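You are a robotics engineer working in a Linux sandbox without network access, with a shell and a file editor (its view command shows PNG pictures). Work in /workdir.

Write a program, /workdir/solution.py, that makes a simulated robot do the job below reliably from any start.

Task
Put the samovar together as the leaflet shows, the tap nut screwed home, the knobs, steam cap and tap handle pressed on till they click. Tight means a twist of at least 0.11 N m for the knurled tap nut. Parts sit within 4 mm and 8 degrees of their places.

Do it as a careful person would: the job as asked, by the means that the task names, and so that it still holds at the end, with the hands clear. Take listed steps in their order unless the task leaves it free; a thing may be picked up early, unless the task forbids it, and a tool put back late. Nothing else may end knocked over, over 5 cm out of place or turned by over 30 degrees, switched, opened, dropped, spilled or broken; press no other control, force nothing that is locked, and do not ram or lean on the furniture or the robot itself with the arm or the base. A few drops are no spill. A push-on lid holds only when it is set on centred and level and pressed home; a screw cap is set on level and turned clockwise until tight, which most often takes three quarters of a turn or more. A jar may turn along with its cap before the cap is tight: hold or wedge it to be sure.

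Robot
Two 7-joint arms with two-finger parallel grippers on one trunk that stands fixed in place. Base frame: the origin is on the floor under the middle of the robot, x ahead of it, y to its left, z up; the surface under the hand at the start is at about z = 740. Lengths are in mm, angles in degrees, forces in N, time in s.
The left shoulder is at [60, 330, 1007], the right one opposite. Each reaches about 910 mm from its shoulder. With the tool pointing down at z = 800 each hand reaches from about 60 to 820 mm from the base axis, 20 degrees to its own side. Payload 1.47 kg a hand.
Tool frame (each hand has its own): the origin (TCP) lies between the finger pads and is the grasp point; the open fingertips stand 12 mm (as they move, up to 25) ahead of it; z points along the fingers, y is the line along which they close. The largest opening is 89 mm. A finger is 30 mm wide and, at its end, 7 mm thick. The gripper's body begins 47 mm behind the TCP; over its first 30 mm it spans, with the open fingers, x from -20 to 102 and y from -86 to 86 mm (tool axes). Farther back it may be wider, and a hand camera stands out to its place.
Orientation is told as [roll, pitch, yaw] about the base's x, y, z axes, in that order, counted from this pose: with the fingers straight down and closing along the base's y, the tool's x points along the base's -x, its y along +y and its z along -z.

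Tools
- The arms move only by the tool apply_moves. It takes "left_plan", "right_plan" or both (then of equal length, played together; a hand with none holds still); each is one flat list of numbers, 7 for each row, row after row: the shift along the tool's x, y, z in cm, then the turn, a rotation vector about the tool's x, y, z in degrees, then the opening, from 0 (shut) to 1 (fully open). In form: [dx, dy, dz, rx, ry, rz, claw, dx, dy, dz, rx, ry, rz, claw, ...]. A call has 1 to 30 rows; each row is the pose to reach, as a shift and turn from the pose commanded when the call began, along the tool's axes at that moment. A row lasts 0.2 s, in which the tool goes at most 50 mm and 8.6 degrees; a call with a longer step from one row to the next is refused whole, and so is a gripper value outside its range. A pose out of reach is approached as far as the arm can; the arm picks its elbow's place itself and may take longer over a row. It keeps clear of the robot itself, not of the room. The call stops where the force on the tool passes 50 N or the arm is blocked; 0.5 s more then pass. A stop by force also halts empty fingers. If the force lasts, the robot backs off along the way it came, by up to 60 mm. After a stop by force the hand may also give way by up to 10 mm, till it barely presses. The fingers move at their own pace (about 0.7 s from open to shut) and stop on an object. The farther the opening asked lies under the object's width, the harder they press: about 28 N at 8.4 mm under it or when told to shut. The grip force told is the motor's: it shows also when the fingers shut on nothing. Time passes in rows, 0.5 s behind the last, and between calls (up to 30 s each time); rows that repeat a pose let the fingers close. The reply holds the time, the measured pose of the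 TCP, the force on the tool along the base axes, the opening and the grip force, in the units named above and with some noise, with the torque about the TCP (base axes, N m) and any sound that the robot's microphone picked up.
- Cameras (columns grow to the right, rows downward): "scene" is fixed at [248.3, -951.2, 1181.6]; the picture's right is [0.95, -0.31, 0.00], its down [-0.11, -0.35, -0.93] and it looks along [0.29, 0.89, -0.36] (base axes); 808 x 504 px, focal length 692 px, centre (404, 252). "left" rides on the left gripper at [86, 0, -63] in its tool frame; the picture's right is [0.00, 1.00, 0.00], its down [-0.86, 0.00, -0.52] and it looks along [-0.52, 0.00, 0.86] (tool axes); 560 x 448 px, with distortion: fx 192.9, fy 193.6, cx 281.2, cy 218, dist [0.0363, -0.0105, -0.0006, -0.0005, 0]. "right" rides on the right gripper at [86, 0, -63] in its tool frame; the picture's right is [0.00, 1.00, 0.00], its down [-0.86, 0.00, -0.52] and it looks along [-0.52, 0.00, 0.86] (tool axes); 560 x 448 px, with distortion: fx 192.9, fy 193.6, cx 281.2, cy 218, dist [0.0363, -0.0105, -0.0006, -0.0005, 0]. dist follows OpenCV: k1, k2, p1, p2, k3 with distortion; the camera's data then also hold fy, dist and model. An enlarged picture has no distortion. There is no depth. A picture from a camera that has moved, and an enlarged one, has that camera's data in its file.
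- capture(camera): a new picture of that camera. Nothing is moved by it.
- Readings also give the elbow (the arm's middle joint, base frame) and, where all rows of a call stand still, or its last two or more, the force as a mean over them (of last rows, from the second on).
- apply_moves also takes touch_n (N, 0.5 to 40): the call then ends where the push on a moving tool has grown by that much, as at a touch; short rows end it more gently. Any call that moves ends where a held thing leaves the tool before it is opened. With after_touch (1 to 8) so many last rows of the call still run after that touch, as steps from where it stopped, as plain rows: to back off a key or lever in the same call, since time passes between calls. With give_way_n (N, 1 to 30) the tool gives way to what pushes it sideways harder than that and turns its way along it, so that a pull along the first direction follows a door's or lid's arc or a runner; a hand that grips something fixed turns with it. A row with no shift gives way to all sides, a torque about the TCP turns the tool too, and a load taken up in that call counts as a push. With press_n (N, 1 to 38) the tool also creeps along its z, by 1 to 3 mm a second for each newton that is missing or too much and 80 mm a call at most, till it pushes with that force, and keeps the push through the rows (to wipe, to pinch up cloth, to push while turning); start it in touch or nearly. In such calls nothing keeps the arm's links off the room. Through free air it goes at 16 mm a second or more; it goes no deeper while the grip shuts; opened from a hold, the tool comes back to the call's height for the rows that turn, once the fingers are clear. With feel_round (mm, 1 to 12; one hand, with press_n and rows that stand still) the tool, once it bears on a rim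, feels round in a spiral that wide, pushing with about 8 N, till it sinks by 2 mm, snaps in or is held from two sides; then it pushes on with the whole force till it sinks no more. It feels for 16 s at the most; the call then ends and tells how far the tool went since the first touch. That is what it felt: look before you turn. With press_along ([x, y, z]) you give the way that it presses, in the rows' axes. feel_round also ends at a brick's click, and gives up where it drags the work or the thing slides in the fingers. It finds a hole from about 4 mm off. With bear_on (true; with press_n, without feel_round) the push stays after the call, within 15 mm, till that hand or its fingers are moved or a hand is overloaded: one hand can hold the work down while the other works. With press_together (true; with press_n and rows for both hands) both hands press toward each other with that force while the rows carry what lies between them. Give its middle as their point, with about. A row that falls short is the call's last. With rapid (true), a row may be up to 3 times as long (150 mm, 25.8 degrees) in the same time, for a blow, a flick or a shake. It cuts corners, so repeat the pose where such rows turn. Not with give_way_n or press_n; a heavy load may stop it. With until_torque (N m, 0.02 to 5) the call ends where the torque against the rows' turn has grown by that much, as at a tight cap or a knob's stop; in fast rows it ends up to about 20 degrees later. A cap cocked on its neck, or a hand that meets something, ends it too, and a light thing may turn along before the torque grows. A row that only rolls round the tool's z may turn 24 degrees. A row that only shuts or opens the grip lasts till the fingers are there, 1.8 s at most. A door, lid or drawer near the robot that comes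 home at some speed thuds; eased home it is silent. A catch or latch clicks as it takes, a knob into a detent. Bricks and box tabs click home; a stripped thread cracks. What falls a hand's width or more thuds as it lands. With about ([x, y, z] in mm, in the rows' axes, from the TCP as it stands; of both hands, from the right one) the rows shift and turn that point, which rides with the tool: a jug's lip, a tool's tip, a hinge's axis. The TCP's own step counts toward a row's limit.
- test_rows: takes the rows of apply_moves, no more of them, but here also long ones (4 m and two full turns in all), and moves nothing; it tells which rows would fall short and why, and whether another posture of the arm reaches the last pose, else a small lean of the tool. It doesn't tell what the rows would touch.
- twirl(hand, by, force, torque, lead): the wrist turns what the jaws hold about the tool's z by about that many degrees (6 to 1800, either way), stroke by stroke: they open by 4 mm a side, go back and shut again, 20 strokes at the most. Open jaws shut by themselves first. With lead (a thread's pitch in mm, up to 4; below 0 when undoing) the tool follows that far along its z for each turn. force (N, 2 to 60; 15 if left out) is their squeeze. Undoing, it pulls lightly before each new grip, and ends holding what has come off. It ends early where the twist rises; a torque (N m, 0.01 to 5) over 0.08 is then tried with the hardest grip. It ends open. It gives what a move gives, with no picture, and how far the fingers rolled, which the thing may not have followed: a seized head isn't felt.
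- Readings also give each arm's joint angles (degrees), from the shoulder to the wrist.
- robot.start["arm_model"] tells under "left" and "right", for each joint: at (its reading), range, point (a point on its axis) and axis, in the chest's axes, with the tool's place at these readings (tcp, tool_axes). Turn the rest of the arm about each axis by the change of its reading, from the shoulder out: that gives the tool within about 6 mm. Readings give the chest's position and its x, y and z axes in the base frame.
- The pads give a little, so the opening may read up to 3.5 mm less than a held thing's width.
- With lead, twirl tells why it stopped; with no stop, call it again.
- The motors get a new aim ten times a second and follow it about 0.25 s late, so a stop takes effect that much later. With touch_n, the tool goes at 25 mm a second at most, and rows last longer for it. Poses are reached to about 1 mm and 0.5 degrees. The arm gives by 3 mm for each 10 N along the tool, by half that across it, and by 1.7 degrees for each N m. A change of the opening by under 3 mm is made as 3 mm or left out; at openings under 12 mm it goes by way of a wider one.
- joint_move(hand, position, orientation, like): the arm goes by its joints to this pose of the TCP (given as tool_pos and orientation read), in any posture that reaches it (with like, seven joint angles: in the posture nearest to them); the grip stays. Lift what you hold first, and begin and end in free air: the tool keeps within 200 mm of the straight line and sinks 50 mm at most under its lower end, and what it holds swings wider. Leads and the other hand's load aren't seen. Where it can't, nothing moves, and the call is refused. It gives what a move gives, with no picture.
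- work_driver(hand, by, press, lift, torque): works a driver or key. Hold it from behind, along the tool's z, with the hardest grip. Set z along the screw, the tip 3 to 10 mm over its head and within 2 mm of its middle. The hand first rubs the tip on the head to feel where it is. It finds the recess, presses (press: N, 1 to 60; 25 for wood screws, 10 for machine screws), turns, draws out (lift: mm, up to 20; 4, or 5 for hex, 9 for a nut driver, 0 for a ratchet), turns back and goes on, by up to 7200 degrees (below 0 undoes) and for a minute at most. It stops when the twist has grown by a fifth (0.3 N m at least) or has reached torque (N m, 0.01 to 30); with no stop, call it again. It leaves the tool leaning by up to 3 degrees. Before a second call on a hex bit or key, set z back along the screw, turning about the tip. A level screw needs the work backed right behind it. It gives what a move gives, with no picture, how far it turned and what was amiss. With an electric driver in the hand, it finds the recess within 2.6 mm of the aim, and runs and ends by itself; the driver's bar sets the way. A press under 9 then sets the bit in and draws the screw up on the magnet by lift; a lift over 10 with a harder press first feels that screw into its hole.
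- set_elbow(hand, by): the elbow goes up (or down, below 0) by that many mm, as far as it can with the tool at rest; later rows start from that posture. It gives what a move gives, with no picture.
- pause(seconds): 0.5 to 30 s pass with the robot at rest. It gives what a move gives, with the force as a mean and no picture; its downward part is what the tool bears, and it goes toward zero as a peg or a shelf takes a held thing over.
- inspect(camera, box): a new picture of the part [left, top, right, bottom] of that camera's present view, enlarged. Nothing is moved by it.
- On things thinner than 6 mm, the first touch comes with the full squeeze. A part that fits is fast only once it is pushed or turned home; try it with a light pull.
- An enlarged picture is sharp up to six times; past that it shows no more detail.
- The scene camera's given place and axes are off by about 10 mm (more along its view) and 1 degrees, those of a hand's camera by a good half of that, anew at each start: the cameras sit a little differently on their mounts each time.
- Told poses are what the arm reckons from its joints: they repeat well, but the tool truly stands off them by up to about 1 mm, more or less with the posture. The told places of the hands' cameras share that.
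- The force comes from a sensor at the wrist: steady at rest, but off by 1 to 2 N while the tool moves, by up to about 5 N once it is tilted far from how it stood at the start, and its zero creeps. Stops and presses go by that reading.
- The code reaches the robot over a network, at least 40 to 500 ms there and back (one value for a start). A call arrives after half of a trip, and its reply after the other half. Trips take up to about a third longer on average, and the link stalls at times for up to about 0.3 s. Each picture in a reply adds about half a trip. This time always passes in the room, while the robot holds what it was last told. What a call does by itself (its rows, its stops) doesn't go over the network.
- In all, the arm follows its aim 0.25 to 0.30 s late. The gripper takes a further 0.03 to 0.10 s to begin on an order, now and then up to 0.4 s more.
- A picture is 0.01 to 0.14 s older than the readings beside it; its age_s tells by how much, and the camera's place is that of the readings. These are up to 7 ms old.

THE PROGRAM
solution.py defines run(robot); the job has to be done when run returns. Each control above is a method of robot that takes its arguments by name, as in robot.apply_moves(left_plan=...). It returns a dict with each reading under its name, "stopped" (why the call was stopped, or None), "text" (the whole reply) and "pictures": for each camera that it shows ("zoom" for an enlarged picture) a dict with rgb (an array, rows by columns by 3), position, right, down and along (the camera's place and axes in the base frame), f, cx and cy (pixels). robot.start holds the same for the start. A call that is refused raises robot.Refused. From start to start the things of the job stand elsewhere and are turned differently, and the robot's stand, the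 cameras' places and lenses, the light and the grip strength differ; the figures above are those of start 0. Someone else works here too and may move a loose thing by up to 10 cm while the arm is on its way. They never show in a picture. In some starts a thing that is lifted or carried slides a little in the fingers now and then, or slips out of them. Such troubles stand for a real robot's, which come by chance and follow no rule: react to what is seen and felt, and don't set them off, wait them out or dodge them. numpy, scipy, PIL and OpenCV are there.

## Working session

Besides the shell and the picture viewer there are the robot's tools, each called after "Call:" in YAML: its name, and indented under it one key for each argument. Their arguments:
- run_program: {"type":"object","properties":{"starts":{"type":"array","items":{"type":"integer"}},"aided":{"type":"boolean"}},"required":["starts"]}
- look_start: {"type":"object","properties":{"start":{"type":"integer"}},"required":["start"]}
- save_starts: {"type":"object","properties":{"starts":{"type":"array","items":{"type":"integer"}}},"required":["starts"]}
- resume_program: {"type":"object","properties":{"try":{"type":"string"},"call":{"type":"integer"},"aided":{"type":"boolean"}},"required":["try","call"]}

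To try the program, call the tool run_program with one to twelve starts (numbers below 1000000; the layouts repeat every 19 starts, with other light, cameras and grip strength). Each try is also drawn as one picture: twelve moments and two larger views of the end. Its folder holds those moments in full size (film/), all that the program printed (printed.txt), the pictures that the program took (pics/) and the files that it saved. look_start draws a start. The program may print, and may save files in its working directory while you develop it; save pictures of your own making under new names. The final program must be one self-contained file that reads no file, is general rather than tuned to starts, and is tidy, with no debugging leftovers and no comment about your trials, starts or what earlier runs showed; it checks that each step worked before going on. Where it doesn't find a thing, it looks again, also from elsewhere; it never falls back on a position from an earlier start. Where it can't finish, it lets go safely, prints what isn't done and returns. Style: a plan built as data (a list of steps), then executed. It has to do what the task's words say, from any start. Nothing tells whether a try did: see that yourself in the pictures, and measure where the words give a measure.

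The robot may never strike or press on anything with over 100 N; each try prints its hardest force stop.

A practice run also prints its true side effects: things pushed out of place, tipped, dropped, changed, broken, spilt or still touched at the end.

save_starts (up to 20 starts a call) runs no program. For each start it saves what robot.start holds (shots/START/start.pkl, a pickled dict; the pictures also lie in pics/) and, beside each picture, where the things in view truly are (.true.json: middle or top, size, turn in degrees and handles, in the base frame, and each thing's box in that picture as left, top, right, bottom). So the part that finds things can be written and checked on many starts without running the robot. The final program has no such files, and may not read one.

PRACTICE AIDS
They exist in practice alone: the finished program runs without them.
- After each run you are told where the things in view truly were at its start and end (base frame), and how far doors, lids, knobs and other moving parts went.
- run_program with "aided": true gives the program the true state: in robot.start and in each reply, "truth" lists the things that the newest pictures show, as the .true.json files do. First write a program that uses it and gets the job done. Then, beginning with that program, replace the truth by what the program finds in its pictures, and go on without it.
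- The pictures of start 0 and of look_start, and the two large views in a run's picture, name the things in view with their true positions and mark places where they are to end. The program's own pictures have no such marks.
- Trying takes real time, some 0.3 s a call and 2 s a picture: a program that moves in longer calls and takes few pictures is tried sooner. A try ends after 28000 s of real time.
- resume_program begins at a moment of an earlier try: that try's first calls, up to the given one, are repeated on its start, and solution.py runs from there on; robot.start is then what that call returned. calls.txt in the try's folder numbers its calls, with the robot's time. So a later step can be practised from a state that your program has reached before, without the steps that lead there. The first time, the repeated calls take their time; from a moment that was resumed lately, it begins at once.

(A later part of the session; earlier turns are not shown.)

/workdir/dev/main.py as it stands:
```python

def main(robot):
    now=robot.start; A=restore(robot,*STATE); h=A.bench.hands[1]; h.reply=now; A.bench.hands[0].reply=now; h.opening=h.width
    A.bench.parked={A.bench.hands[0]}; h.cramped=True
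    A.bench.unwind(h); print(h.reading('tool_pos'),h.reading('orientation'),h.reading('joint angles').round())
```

```bash
cd /workdir && cat src/h_grasp.py
```

```text
# ---------------------------------------------------------------- choosing a grasp

LARGEST_TURN, BACKED_OUT = 95.0, pose(-80 * EZ)
EASY, AWKWARD = 5.5, 8.0

# Choices, each led by its cost: how far the tool leans; how much wider the fingers open, how much higher they grip.
LEANS = ((0, 0), (2, 10), (3.6, 18), (5, 25), (6.4, 32))
TURNING_LEANS = ((0, 35), (0, 60), (0.5, 33), (0.5, 62), (0.5, 38), (0.5, 57), (1, 45), (1, 20))
PUSHING_LEANS = ((0, 0), (1, 15), (2, 30), (3, 45), (5, 58))
SQUEEZES = ((0, 20, 0), (1.2, 10, 0), (2.5, 14, 3), (4.5, 9, 3), (7, 5, 0), (9, 5, 3))


@dataclass
class Transfer:
    """A way to take a thing from a source to a goal.  grasp is the tool's pose in the thing's frame."""
    cost: float
    hand: Hand
    thing: Thing
    grasp: np.ndarray
    width: float
    opening: float
    source: np.ndarray
    goal: np.ndarray


class Surroundings:
    """What stands round a place, and what it costs a hand to come straight down there."""

    def __init__(self, bench, thing, place, above=-np.inf):
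        cloud = bench.cloud(thing)
        self.cloud = cloud[(np.linalg.norm(cloud[:, :2] - place[:2], axis=1) < 380) & (cloud[:, 2] > above)]
        self.floor, self.costs = bench.floor(place), {}

    def cost(self, hand, tool, opening, hover=20.0):
        key = hand, opening, tuple(np.rint(tool[:3].ravel() * 50))
        if key not in self.costs:
            strain = max(hand.strain(tool), hand.strain(shifted(tool, hover * EZ)))
            self.costs[key] = strain if strain == np.inf else strain + self.crowding(hand, tool, opening)
        return self.costs[key]

    def crowding(self, hand, tool, opening):
        wrist = local(tool, hand.wrist(tool))
        boxes = np.vstack([hand_boxes(opening), [[wrist - 50, wrist + 50]]])
        if tool[2, 2] < -0.45 and lowest(tool, boxes) > self.floor - 0.5:
            for margin, penalty in ((12.0, 0), (6.0, 0.7), (3.0, 2), (1.0, 5)):
                if needed_lift(tool, boxes, self.cloud, margin, 0.0) <= 0:
                    return penalty + angle_between(tool[:3, 2], -EZ) / 30 + 12 * abs(tool[2, 1])
        return np.inf


def lets_shut(tool, opening, width, cloud):
    """Whether none of the points lies where the pads pass as they shut."""
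    x, y, z = np.abs(local(tool, cloud) - (tip_ahead(width) - 19) * EZ).T
    return not np.any((x < 16) & (y > width / 2 + 1.5) & (y < opening / 2 + 2) & (z < 19.5))


def standing_grasps(thing, lean):
    """The ways to take an upright thing with the tool leaning so much: cost, grasp and width."""
    hold = HOLDS[thing.name]
    for pitch, azimuth in product(sorted({-lean, lean}), range(0, 360, 180 if hold.symmetry == 180 else ROUND)):
        rotation = turn(EZ, azimuth) @ turn(EY, pitch) @ FINGERS_DOWN
        rim = np.sign(pitch) * min(8.0, lean / 3) * (hold.high - hold.low < 13)
        tips = (hold.low + (14 - abs(rim)) * np.sin(np.radians(lean))) * EZ + rim * rotation[:, 0]
        yield 0.0, pose(tips - tip_ahead(hold.width) * rotation[:, 2], rotation), hold.width


def lying_grasps(thing, lean, goal, drop):
    """The ways to take a lying thing, as deep between the pads as floor and rails allow, here and at the goal.

    The goal is `drop` above the floor.  If it is high up, it is a seat, and the less exact ways cost more.
    """
    hold, (across, deep) = HOLDS[thing.name], (grid(14, 0.5) + [0, 14, 0]).T[:2]
    ways = list(hold.lying or [(0, (hold.low + hold.high) / 2, 0, hold.width, 0)])
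    if hold.symmetry == ROUND and thing.shape.height < FULL_OPENING - 10:
        ways += [(3, thing.shape.height / 2, beside, thing.shape.height, 90) for beside in (-2, 2, -11, 11)]
    ways = [way for way in ways if lean <= 18 or not way[0]]
    for (cost, along, beside, width, yaw), pitch, flip in product(ways, sorted({-lean, lean}), (0, 180)):
        level = thing.frame[:3, :3].T @ turn(EZ, heading(thing.frame[:3, 2]))
        rotation = level @ turn(EZ, yaw + flip) @ turn(EY, pitch) @ FINGERS_DOWN
        tips = along * EZ + np.c_[across, deep] @ rotation.T[[0, 2]]
        depth = np.minimum(np.minimum(15 - np.abs(across), deep), 7) - (np.abs(across) + deep) / 100
        depth[across * np.sign(beside) < abs(beside)] = 0
        for up, room in ((thing.frame[2, :3], -RAIL_Z * (thing.name == "grip")), (goal[2, :3], drop * (drop < 60))):
            depth[tips @ up - 15.5 * abs(up @ rotation[:, 0]) < (thing.shape.cloud @ up).min() + 0.6 - room] = 0
        grasp = pose(tips[depth.argmax()] - tip_ahead(width) * rotation[:, 2], rotation)
        if depth.max() > 1.5 and lets_shut(grasp, FULL_OPENING, width + 1, thing.shape.cloud):
            yield cost * (1.0 if drop < 60 else 2.2) + 3 * max(0.0, 2.5 - depth.max()), grasp, width


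def best_put(there, hand, grasp, width, goals, wrist, hover):
    """The cheapest of the goals for a hand with that grasp, and its cost."""
    costs = [there.cost(hand, goal @ grasp, min(width + 10, FULL_OPENING), hover) for goal in goals]
    costs = [cost if cost == np.inf else cost + abs(hand.wrist_angle(goal @ grasp) - wrist) / 150
             for cost, goal in zip(costs, goals)]
    return min(costs), goals[int(np.argmin(costs))]


def round_goal(bench, thing, goal):
    return Surroundings(bench, thing, thing.at(goal).centre, thing.at(goal).cloud[:, 2].min() + 4)


def plan_transfer(bench, thing, goals, hover=20.0, limit=np.inf):
    """The cheapest way to take the thing from where it is to one of the goals; None if all cost over the limit."""
    if HOLDS[thing.name].symmetry == ROUND and thing.lean > 20:
        thing.frame = thing.frame @ pose(rotation=turn(EZ, heading(thing.frame[2, :3]) - 90))
    goals = goals()
    if not goals:
        return None
    here, there = Surroundings(bench, thing, thing.centre), round_goal(bench, thing, goals[0])
    upright, best = thing.lean < 45, None
    turning = not upright and abs(thing.at(goals[0]).lean - thing.lean) > 30
    leans = TURNING_LEANS if turning else LEANS
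    drop = max(0.0, thing.at(goals[0]).cloud[:, 2].min() - there.floor)
    grasps = {lean: list(standing_grasps(thing, lean) if upright else lying_grasps(thing, lean, goals[0], drop))
              for _, lean in leans}
    for (squeeze, spare, higher), (slant, lean), hand in product(SQUEEZES, leans, bench.hands):
        for rank, grasp, width in () if turning and higher else grasps[lean]:
            rank += squeeze + slant + 0.5 * (hand in bench.parked)
            if rank < limit:
                grasp, opening = shifted(grasp, higher * thing.frame[2, :3]), min(width + spare, FULL_OPENING)
                cost = rank + here.cost(hand, thing.frame @ grasp, opening)
                if cost < limit and lets_shut(thing.frame @ grasp, opening, width, here.cloud):
                    wrist = hand.wrist_angle(thing.frame @ grasp)
                    put, goal = best_put(there, hand, grasp, width, goals, wrist, hover)
                    cost += put + abs(wrist - hand.wrist_angle(hand.tool)) / 300
                    if cost < limit:
                        best, limit = Transfer(cost, hand, thing, grasp, width, opening, thing.frame, goal), cost
    return best


def lies_wrong(thing, seat):
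    return abs(thing.lean - thing.at(seat).lean) > 45


def plan_advance(bench, thing, seat, hover, spots=4, limit=np.inf):
    """The transfer to the seat or, for a thing that lies, the one that stands it up on the tray; or None."""
    if not lies_wrong(thing, seat):
        return plan_transfer(bench, thing, lambda: seatings(thing, seat), hover, limit)
    best, frame, drop = None, thing.frame, np.clip(26 - thing.shape.height, 0, 10) * EZ
    tips_any_way = thing.lean > 165 and HOLDS[thing.name].symmetry == ROUND
    sources = restings(thing, bench.under(thing), thing.lean - 178)[::3] if tips_any_way else [frame]
    for spot, source in product([bench.under(thing), *bench.free_spots(thing, thing.centre)[:spots]], sources):
        thing.frame = source
        best = plan_transfer(bench, thing, lambda: bench.with_room(thing, restings(thing, spot + drop, LARGEST_TURN)),
                             limit=best.cost if best else limit) or best
    thing.frame = frame
    return best


def plan_detour(bench, thing, seat, hover, direct):
    """A move to a free spot from which the thing is got on more easily; else the direct transfer."""
    best, worst_leg = direct, direct.cost - 2.5 if direct else np.inf
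    alike = HOLDS[thing.name].symmetry == ROUND and not 20 < thing.lean < 170
    for spot in bench.free_spots(thing, (2 * thing.centre + seat[:3, 3]) / 3)[:14]:
        for turns in [slice(None)] if alike else [slice(k, k + 1) for k in range(0, 360 // ROUND, 2)]:
            first = worst_leg > EASY and plan_transfer(
                bench, thing, lambda: bench.with_room(thing, restings(thing, spot)[turns]), limit=worst_leg)
            if first:
                frame, thing.frame = thing.frame, first.goal
                second = plan_advance(bench, thing, seat, hover, spots=0, limit=worst_leg)
                thing.frame = frame
                if second:
                    best, worst_leg = first, max(first.cost, second.cost) - 0.5
    return best


def plan_aside(bench, thing, spots):
    """A move that puts the thing level on the first of the spots that it can be taken to, or None."""
    raised = 45 * (thing.lean < 45)
    for spot in spots:
        transfer = plan_transfer(bench, thing, lambda: bench.with_room(thing, restings(thing, spot, raised)))
        if transfer:
            return transfer
    return None


def plan_clearing(bench, thing):
    """A move that takes a close neighbour away from the thing, or None."""
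    def gap(other):
        return np.linalg.norm((other.cloud - thing.centre)[:, :2], axis=1).min() - other.shape.height / 2

    for other in sorted(bench.known(thing, bench.fittings), key=gap):
        spots = bench.free_spots(other, other.centre) if gap(other) < 80 and not other.seated else ()
        transfer = plan_aside(bench, other, [spot for spot in spots if np.linalg.norm(spot - thing.centre) > 180])
        if transfer:
            return transfer
    return None


def backs_out(tool, cloud, margin):
    """Whether the shut hand can come and go along its own axis without meeting the cloud."""
    upright = pose(rotation=FINGERS_DOWN)
    return needed_lift(upright, hand_boxes(0.0), carry(upright @ inverse(tool), cloud), margin, 0.0) <= 0


def tips_behind(thing, point, way, rotation):
    """The pose in which the shut fingertips stand just off the ground, behind that point of the thing."""
    corner, cloud = tip_ahead(0.0) * EZ - np.clip(4 * rotation[2], -1, 1) * [15.5, 6.5, 0], thing.cloud[::2]
    tool = pose(np.r_[point[:2], cloud[:, 2].min() + 2.5] - rotation @ corner, rotation)
    while not backs_out(tool, cloud, 3.0):
        tool = shifted(tool, -3 * way)
    return tool


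def ways_out(bench, thing, cloud):
    """The shifts that a thing can be pushed by without meeting the cloud; those that give it most room first."""
    bottom, top = thing.cloud[:, 2].min(), thing.cloud[:, 2].max()
    in_the_way = KDTree(cloud[(cloud[:, 2] > bottom + 2) & (cloud[:, 2] < top + 3), :2])

    def gap(shift):
        return in_the_way.query((thing.cloud[::3] + shift)[:, :2])[0].min()

    def room(shift):
        apart = np.linalg.norm((cloud - thing.centre - shift)[:, :2], axis=1)
        return (apart - 0.7 * np.clip(cloud[:, 2] - bottom, 0, 100)).min()

    shifts, least = [], min(4.0, gap(0) - 0.5)
    for rotation in yaws(180, ROUND)[1:]:
        free = list(takewhile(lambda shift: gap(shift) > least, np.outer(range(5, 85, 5), rotation[0])))
        shifts += [shift for shift in free[3:] if bench.on_table(thing.centre + 2 * shift)][-1:]
    return sorted(shifts, key=room, reverse=True)


def push_cost(here, hand, start, shift):
    """What it costs the shut hand to come in along its axis, push by that shift and back out."""
    tools = [shifted(start, share * shift) for share in np.linspace(0, 1, 5)]
    if hand.strain(start) == np.inf or not all(backs_out(tool, here.cloud, 2.0) for tool in tools):
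        return np.inf
    tight = not backs_out(shifted(start, 6 * EZ), here.cloud, 6.0)
    return 3 * tight + max(hand.strain(tool) + here.cost(hand, tool @ BACKED_OUT, 0.0) for tool in tools[::2])


def plan_push(bench, thing):
    """A hand, its pose behind the thing, and the shift by which it can push the thing into the open; or None."""
    here, points = Surroundings(bench, thing, thing.centre), [(0, thing.centre)]
    if 45 < thing.lean < 135 and thing.shape.height > 30:
        points += [(2, carry(thing.frame, end * thing.shape.height * EZ)) for end in (0.1, 0.9)]
    for shift in ways_out(bench, thing, here.cloud):
        best, limit = None, np.inf
        for (off, point), (slant, lean), azimuth, spin in product(points, PUSHING_LEANS, range(0, 360, 30),
                                                                  range(0, 360, 90)):
            rotation = turn(EZ, heading(shift) + azimuth) @ turn(EY, lean) @ turn(EZ, spin) @ FINGERS_DOWN
            rank = off + slant + abs(rotation[:, 0] @ unit(shift))
            if rank < limit:
                start = tips_behind(thing, point, unit(shift), rotation)
                for hand in bench.hands if lowest(start, hand_boxes(0.0)) > thing.cloud[:, 2].min() else ():
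                    cost = rank + push_cost(here, hand, start, shift)
                    if cost < limit:
                        best, limit = (hand, start, shift), cost
        if best:
            return best
    return None


def like(thing, frame):
    """The frame; for a round thing, spun about its axis to be as like the thing's own as can be."""
    if HOLDS[thing.name].symmetry != ROUND:
        return frame
    return pose(frame[:3, 3], swing(thing.frame[:3, 2], frame[:3, 2]) @ thing.frame[:3, :3])


def seatings(thing, seat):
    """All poses in which the thing fills that seat."""
    flips = [pose()] + [thing.shape.end_for_end] * (thing.name == "grip")
    return [seat @ flip @ pose(rotation=turn(EZ, angle))
            for flip in flips for angle in range(0, 360, HOLDS[thing.name].symmetry)]


def restings(thing, spot, raised=0.0):
    """Poses of the thing on a spot, turned all round, with its axis raised by up to that many degrees."""
    axis = unit(np.cross(thing.frame[:3, 2], EZ)) if thing.lean < 179 else thing.frame[:3, 0]
    tipped = thing.at(turned(thing.frame, thing.centre, turn(axis, min(raised, thing.lean))))
    frame = shifted(tipped.frame, spot - np.r_[tipped.centre[:2], tipped.cloud[:, 2].min()])
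    return [turned(frame, spot, turn(EZ, yaw)) for yaw in range(0, 360, ROUND)]


def plan_work(bench, thing, height, opening, sweep=0):
    """A hand, and its pose with the fingertips at that height on a seated part, free to turn clockwise."""
    tips = carry(thing.frame, height * EZ)
    there, best = Surroundings(bench, thing, tips, tips[2]), (np.inf, None, None)
    for (rank, lean), hand, side in product(LEANS, bench.hands, (-1, 1)):
        for azimuth in range(0, 360, 10) if rank < best[0] else ():
            slant = turn(EY, side * lean) @ FINGERS_DOWN
            grasp = pose(6 * np.sin(np.radians(lean)) * EZ - tip_ahead(opening) * slant[:, 2], slant)
            tools = [pose(tips, bench.body.frame[:3, :3] @ turn(EZ, azimuth - angle)) @ grasp
                     for angle in range(0, sweep + 1, 10)]
            cost = (rank + np.mean([there.cost(hand, tool, opening) for tool in tools]) + 2 * (hand in bench.parked)
                    + abs(hand.wrist_angle(tools[0]) - hand.wrist_angle(hand.tool)) / (300 + 10 * sweep))
            if cost < best[0]:
                best = cost, hand, tools[0]
    if best[1] is None:
        raise Trouble(f"no hand can work on the {thing.name}")
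    return best[1:]
```

```bash
cd /workdir && cat dev/debug.py dev/droptest3.py build.py; for s in runs/033_*; do echo == $s; grep '!!' $s/log.txt | head -20; done
```

```text
# ======== development wrapper (not part of the final program)
import pickle, time, sys, base64, traceback
np.set_printoptions(suppress=True, precision=2, linewidth=200)
class DBG: rec=[]; calls=0; t0=time.time(); f=None; n=0; truth=None; A=None; t=0
def log(*a):
    if DBG.f is None: DBG.f=open('log.txt','w')
    print(f'[{DBG.calls} {DBG.t:.0f}s r{time.time()-DBG.t0:.0f}]',*a,file=DBG.f,flush=True)
TN={'copper drip bowl':'drip bowl','tap cone':'tap cone','wooden handle grip':'grip','copper fire tube':'fire tube','charcoal basket':'basket','samovar lid':'lid','samovar crown':'crown','china teapot':'teapot','tea strainer':'strainer','china teapot lid':'teapot lid','knurled tap nut':'tap nut','tap handle':'tap handle','black lid knob':'knob','samovar body':'body'}
class Spy:
    def __init__(s,r): s.r=r; s.start=r.start; s.Refused=r.Refused
    def __getattr__(s,n):
        def f(**k):
            r=getattr(s.r,n)(**k); DBG.calls+=1; DBG.t=r.get('t',DBG.t)
            if r.get('truth'): DBG.truth=r['truth']
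            DBG.rec.append((DBG.calls,n,k,{a:b for a,b in r.items() if a!='pictures'}))
            if n not in('inspect','capture'):
                h='left' if 'left_plan' in k or k.get('hand')=='left' else 'right'
                ex=[l for l in r['text'].split('\n') if not l.startswith(('left_','right_','chest','t:')) and 'joints allow' not in l]
                o={a:(b if np.isscalar(b) else '.') for a,b in k.items() if not a.endswith('_plan')}
                if h+'_tool_pos' in r: log('   ',h[0],len(k.get(h+'_plan',[]))//7,o or '',r[h+'_tool_pos'],r[h+'_orientation'],'F',r[h+'_contact_force'],'Tz',r[h+'_wrist_torque'][2],'w',r[h+'_gripper_width'],r[h+'_grip_force'],'j7',r[h+'_joint angles'][6],'|'.join(ex))
                else: log('   ',n,'|'.join(ex))
            return r
        return f
def draw(view,things,gamma=.7):
    im=(255*(view.rgb/255.)**gamma).astype('u1')
    for t in things[0]:
        P,n,o=view.edges_of(t,things[1])
        for q,oo in zip(view.pixels(P),o): cv2.circle(im,(int(q[0]*16),int(q[1]*16)),14,(0,255,0) if oo else (255,0,255),-1,cv2.LINE_AA,4)
    return im
def terr(t):
    c=t.centre if t.name!='body' else carry(t.frame,[0,-54,75])
    L=[(c-q['centre'],q['tilt'],q['yaw']) for q in DBG.truth or [] if TN.get(q['name'])==t.name]
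    return min(L,key=lambda e:np.linalg.norm(e[0]),default='')
_settle=settle
def settle(thing,views,spread,others=(),**k):
    b=thing.frame; s=_settle(thing,views,spread,others,**k); who=sys._getframe(1).f_code.co_name
    if who!='search':
        DBG.n+=1; name=f'o{DBG.calls:03d}_{DBG.n}_{who}_{thing.name.replace(" ","")}'
        log('  see',who,thing.name,round(s,2),'moved',difference(thing.frame,b),'at',thing.frame[:3,3],'lean %.1f'%thing.lean,'err',terr(thing))
        cv2.imwrite(name+'.jpg',draw(views[-1],([thing],others))[...,::-1])
        v=views[-1]; pickle.dump(dict(png=cv2.imencode('.jpg',v.rgb,[1,97,cv2.IMWRITE_JPEG_SAMPLING_FACTOR,cv2.IMWRITE_JPEG_SAMPLING_FACTOR_444])[1],f=v.f,middle=v.middle,told=v.told,mount=vars(v.mount),opening=v.opening,name=thing.name,before=b,after=thing.frame,spread=spread,k=k,others=[(o.name,o.frame) for o in others],truth=DBG.truth),open(name+'.pk','wb'))
    return s
_search=search
def search(thing,*a):
    r=_search(thing,*a); log('  search',thing.name,np.array([x[0] for x in r[:4]]),*((r[0][1][:3,3],'lean %.0f'%thing.at(r[0][1]).lean,terr(thing.at(r[0][1]))) if r else ())); return r
_pt=plan_transfer
def plan_transfer(bench,thing,*a,**k):
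    return _pt(bench,thing,*a,**k)
def snapshot(tag):
    b=DBG.A.bench
    S=dict(things=[(t.frame,t.seated,t.astray) for t in b.things+[b.fittings]],bench={k:v for k,v in vars(b).items() if k not in('things','hands','body','parked','fittings')},parked=[h.side for h in b.parked],calls=DBG.calls,
       hands=[dict(mount=vars(h.mount),opening=h.opening,reply={k:v for k,v in h.reply.items() if k not in('pictures','truth')}) for h in b.hands])
    pickle.dump(S,open(f'state{DBG.calls}.pkl','wb')); log('== state',tag)
def restore(robot,path,start):
    S=pickle.loads(base64.b64decode(path)); st=pickle.loads(base64.b64decode(start))
    for p in st['pictures'].values(): p['rgb']=np.zeros(p['rgb'],'u1')
    robot.start=st; A=DBG.A=Assembly(robot); b=A.bench; DBG.calls=S['calls']
    for t,s in zip(b.things+[b.fittings],S['things']): t.frame,t.seated,t.astray=s
    vars(b).update(S['bench']); b.parked={h for h in b.hands if h.side in S['parked']}
    for h,d in zip(b.hands,S['hands']):
        vars(h.mount).update(d['mount']); h.opening=d['opening']; h.reply=d['reply']
    return A
def _wrap(name):
    g=getattr(Assembly,name)
    def f(self,*a,**k):
        DBG.A=self
        if name=='do': snapshot(a[0].part); log('mounts',*[difference(h.mount.error,pose()) for h in self.bench.hands]) if a[0] is PLAN[0] else 0
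        if name=='pick': w=a[0]; log('  plan',w.thing.name,w.hand.side,'cost %.1f tilt %.0f>%.0f open %.0f'%(w.cost,*[angle_between((f@w.grasp)[:3,2],-EZ)*np.sign((f@w.grasp)[2,0]) for f in (w.thing.frame,w.goal)],w.opening),'to',w.goal[:3,3])
        if name=='follow_slide': h0=a[0].hold
        try: r=g(self,*a,**k)
        except self.troubles as e:
            if name in('place','click','screw','put_by','prepare','straighten'): log('!! trouble in',name,e)
            raise
        except Exception:
            if name in('do','prepare'): log(traceback.format_exc()); print(traceback.format_exc()[-700:])
            raise
        if name=='set_in': log('  set',a[0].part,'proud %.2f'%self.proud(a[0],a[1].held))
        if name=='follow_slide' and h0 is not a[0].hold: c=pose(a[0].held.shape.centre); log('!  slid',a[0].held.name,difference(a[0].hold@c,h0@c))
        return r
    setattr(Assembly,name,f)
for _n in ('do','pick','set_in','place','click','screw','put_by','prepare','follow_slide','straighten'): _wrap(_n)
_run=run
def run(robot):
    start=robot.start
    try: main(Spy(robot))
    except Exception: log(traceback.format_exc()); print(traceback.format_exc()[-900:])
    if DBG.A: snapshot('end')
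    pickle.dump((start,DBG.rec),open('rec.pkl','wb'))
def main(robot): _run(robot)

NORMAL=[[291.3, 105.3, 1133.9], [299.9, 66.2, 1119.2], [376.7, 6.4, 1153.8]]
_pp=plan_push
def plan_push(b,t):
    t0=time.time(); p=_pp(b,t); log('!! PUSH',t.name,'lean %.0f'%t.lean,local(b.body.frame,t.centre),'%.0fs'%(time.time()-t0),p and (p[0].side,p[1][2,:3],p[2]@b.body.frame[:3,:3])); return p
def main(robot):
    global ATTEMPTS
    if min(np.abs(np.subtract(robot.start['pictures']['left']['position'],p)).max() for p in NORMAL)<.6: return _run(robot)
    ATTEMPTS=3
    rng=np.random.default_rng(int(abs(sum(robot.start['left_tool_pos']))*10)+int(robot.start['pictures']['scene']['rgb'].sum())%1000)
    A=DBG.A=Assembly(robot); A.prepare(); b=A.bench
    for name in rng.permutation(['tap cone','tap nut','knob','steam cap','teapot lid','basket','grip','strainer']):
        if time.time()-DBG.t0>3600: break
        step=Step(name,'body',pose((0,0,175),ALONG_Y if name=='grip' else None),20); snapshot(name)
        try:
            t=A.part_for(step); tr=A.way_for(step,t); A.pick(tr); h=tr.hand
            az=heading(h.shoulder-b.body.frame[:3,3])+rng.uniform(-100,100); r=78+t.shape.radius*.5+rng.uniform(0,8)
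            at=b.body.frame[:3,3]+r*turn(EZ,az)[:,0]; b.travel(h,shifted(h.tool,np.r_[at[:2],745+t.shape.height/2+150]-t.centre))
            for dz in range(0,140,5):
                bx=np.vstack([hand_boxes(h.width+14),[[carry(h.hold,t.shape.cloud).min(0),carry(h.hold,t.shape.cloud).max(0)]]])
                if needed_lift(shifted(h.tool,-(dz+5)*EZ),bx,b.cloud(t),2.5,0.)>0: break
            h.move(shifted(h.tool,-dz*EZ),touch_n=6.)
            log('!! TEST drop',name,local(b.body.frame,t.centre)); h.held=None; t.astray=True; h.open_to(h.width+12); h.rise(dz+20)
        except A.troubles as e:
            log('!! setup failed',name,e)
            with suppress(Trouble): A.get_clear()
            continue
        def again():
            t=A.part_for(step); log('!! lies',name,'lean %.0f'%t.lean,local(b.body.frame,t.centre)); return A.way_for(step,t)
        try: A.persist(again); log('!! RECOVERED',name); print('ok',name)
        except Trouble as e: print('FAILED',name,e); log('!! FAILED',name)
        b.forget_mishaps()
    A.withdraw()
# build.py [clean] | [main.py [run_dir call]]
import sys,glob,pickle,base64,re
s=''.join(open(f).read() for f in sorted(glob.glob('/workdir/src/*.py'))); a=sys.argv[1:]
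if a!=['clean']:
    s+=open('/workdir/dev/debug.py').read()
    if len(a)>1:
        st=pickle.load(open(f'/workdir/runs/{a[1]}/rec.pkl','rb'))[0]
        for p in st['pictures'].values(): p['rgb']=p['rgb'].shape
        s+='STATE=%r,%r\n'%(base64.b64encode(open(f'/workdir/runs/{a[1]}/state{a[2]}.pkl','rb').read()),base64.b64encode(pickle.dumps(st)))
    if a: s+=open(a[0]).read()
compile(s,'solution.py','exec'); open('/workdir/solution.py','w').write(s)
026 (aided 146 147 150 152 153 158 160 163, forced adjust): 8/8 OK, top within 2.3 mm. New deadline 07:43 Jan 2
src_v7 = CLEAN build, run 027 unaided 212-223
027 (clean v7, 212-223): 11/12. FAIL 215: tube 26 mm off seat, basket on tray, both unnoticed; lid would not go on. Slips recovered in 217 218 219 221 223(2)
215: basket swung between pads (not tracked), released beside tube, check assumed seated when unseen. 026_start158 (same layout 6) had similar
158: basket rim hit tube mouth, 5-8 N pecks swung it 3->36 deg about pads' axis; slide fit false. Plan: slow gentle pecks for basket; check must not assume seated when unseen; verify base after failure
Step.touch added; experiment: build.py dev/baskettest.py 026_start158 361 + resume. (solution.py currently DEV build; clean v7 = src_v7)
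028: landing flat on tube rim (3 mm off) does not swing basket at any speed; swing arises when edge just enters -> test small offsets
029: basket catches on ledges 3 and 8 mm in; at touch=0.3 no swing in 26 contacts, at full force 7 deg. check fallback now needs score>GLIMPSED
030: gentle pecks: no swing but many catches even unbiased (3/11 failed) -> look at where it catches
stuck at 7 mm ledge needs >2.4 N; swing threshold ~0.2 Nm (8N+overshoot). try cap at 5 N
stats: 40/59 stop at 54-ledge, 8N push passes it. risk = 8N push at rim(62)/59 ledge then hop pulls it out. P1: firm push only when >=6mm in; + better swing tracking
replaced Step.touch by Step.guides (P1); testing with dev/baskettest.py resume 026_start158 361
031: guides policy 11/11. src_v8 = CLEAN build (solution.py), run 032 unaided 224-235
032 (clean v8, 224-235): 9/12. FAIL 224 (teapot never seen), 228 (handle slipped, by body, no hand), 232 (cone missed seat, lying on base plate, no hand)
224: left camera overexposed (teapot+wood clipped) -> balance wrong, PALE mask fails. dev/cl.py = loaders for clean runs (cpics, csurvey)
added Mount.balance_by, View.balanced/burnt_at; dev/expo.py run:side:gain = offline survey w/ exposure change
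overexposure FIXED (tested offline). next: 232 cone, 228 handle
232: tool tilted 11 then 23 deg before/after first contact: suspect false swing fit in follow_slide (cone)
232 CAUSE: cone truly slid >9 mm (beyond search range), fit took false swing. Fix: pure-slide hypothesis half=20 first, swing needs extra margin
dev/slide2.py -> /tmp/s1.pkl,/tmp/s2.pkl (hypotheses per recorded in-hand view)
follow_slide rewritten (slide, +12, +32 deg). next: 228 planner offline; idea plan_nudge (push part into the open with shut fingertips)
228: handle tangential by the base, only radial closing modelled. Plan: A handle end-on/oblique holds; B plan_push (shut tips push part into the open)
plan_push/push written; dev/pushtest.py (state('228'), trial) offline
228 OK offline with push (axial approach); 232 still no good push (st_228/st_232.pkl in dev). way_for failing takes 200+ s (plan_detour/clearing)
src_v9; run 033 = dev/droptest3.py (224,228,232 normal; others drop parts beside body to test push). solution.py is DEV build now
== runs/033_start201
[66 147s r370] !! TEST drop basket [-1.39 99.31 98.41]
[140 256s r538] !! lies basket lean 19 [-0.72 89.56 41.59]
    try: A.persist(again); log('!! RECOVERED',name); print('ok',name)
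    t=A.part_for(step); log('!! lies',name,'lean %.0f'%t.lean,local(b.body.frame,t.centre)); return A.way_for(step,t)
== runs/033_start203
[69 153s r366] !! TEST drop knob [ 82.41 -34.99 156.02]
[148 336s r678] !! lies knob lean 78 [ 169.77 -262.94    9.79]
    try: A.persist(again); log('!! RECOVERED',name); print('ok',name)
    t=A.part_for(step); log('!! lies',name,'lean %.0f'%t.lean,local(b.body.frame,t.centre)); return A.way_for(step,t)
== runs/033_start206
[69 151s r396] !! TEST drop teapot lid [-65.16  71.27 170.33]
[371 682s r1082] !! FAILED teapot lid
[384 710s r1108] !! TEST drop tap cone [ 91.85 -14.27 153.23]
[712 1323s r1811] !! FAILED tap cone
[724 1345s r1832] !! TEST drop knob [-59.89  66.61 160.94]
[796 1514s r2072] !! lies knob lean 91 [-49.35  78.85  10.09]
    try: A.persist(again); log('!! RECOVERED',name); print('ok',name)
    t=A.part_for(step); log('!! lies',name,'lean %.0f'%t.lean,local(b.body.frame,t.centre)); return A.way_for(step,t)
== runs/033_start208
[68 151s r366] !! TEST drop steam cap [ 57.85 -65.34 161.75]
[94 182s r412] !! lies steam cap lean 0 [ 58.15 -66.71  12.75]
[94 182s r530] !! PUSH steam cap lean 0 [ 58.15 -66.71  12.75] 8s ('right', array([ 0.85,  0.  , -0.53]), array([77.79, 18.68, -0.  ]))
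[110 251s r604] !! RECOVERED steam cap
[114 265s r616] !! setup failed strainer the strainer is no longer where it was
[137 297s r657] !! TEST drop teapot lid [-82.44 -46.82 170.65]
[234 454s r866] !! lies teapot lid lean 0 [-163.46  -78.76   14.81]
[234 454s r866] !! RECOVERED teapot lid
[245 476s r892] !! TEST drop basket [  -2.64 -102.59  133.47]
[315 585s r1040] !! lies basket lean 166 [269.7    2.32  41.93]
[414 753s r1226] !! lies basket lean 166 [270.6    1.38  41.91]
[504 911s r1417] !! lies basket lean 166 [269.88   2.5   41.95]
[521 965s r1471] !! FAILED basket
[535 1013s r1552] !! TEST drop knob [ 19.64 -86.67 155.66]
[824 1689s r2433] !! FAILED knob
[836 1714s r2463] !! TEST drop tap nut [ 74.97  47.44 160.59]
[862 1747s r2501] !! lies tap nut lean 178 [46.94 96.92  6.51]
    try: A.persist(again); log('!! RECOVERED',name); print('ok',name)
    t=A.part_for(step); log('!! lies',name,'lean %.0f'%t.lean,local(b.body.frame,t.centre)); return A.way_for(step,t)
== runs/033_start211
[68 148s r374] !! TEST drop tap cone [  8.63 -93.69 143.18]
[146 289s r614] !! lies tap cone lean 89 [ 49.19 -96.09  13.75]
    try: A.persist(again); log('!! RECOVERED',name); print('ok',name)
    t=A.part_for(step); log('!! lies',name,'lean %.0f'%t.lean,local(b.body.frame,t.centre)); return A.way_for(step,t)
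== runs/033_start224
== runs/033_start228
== runs/033_start232
```

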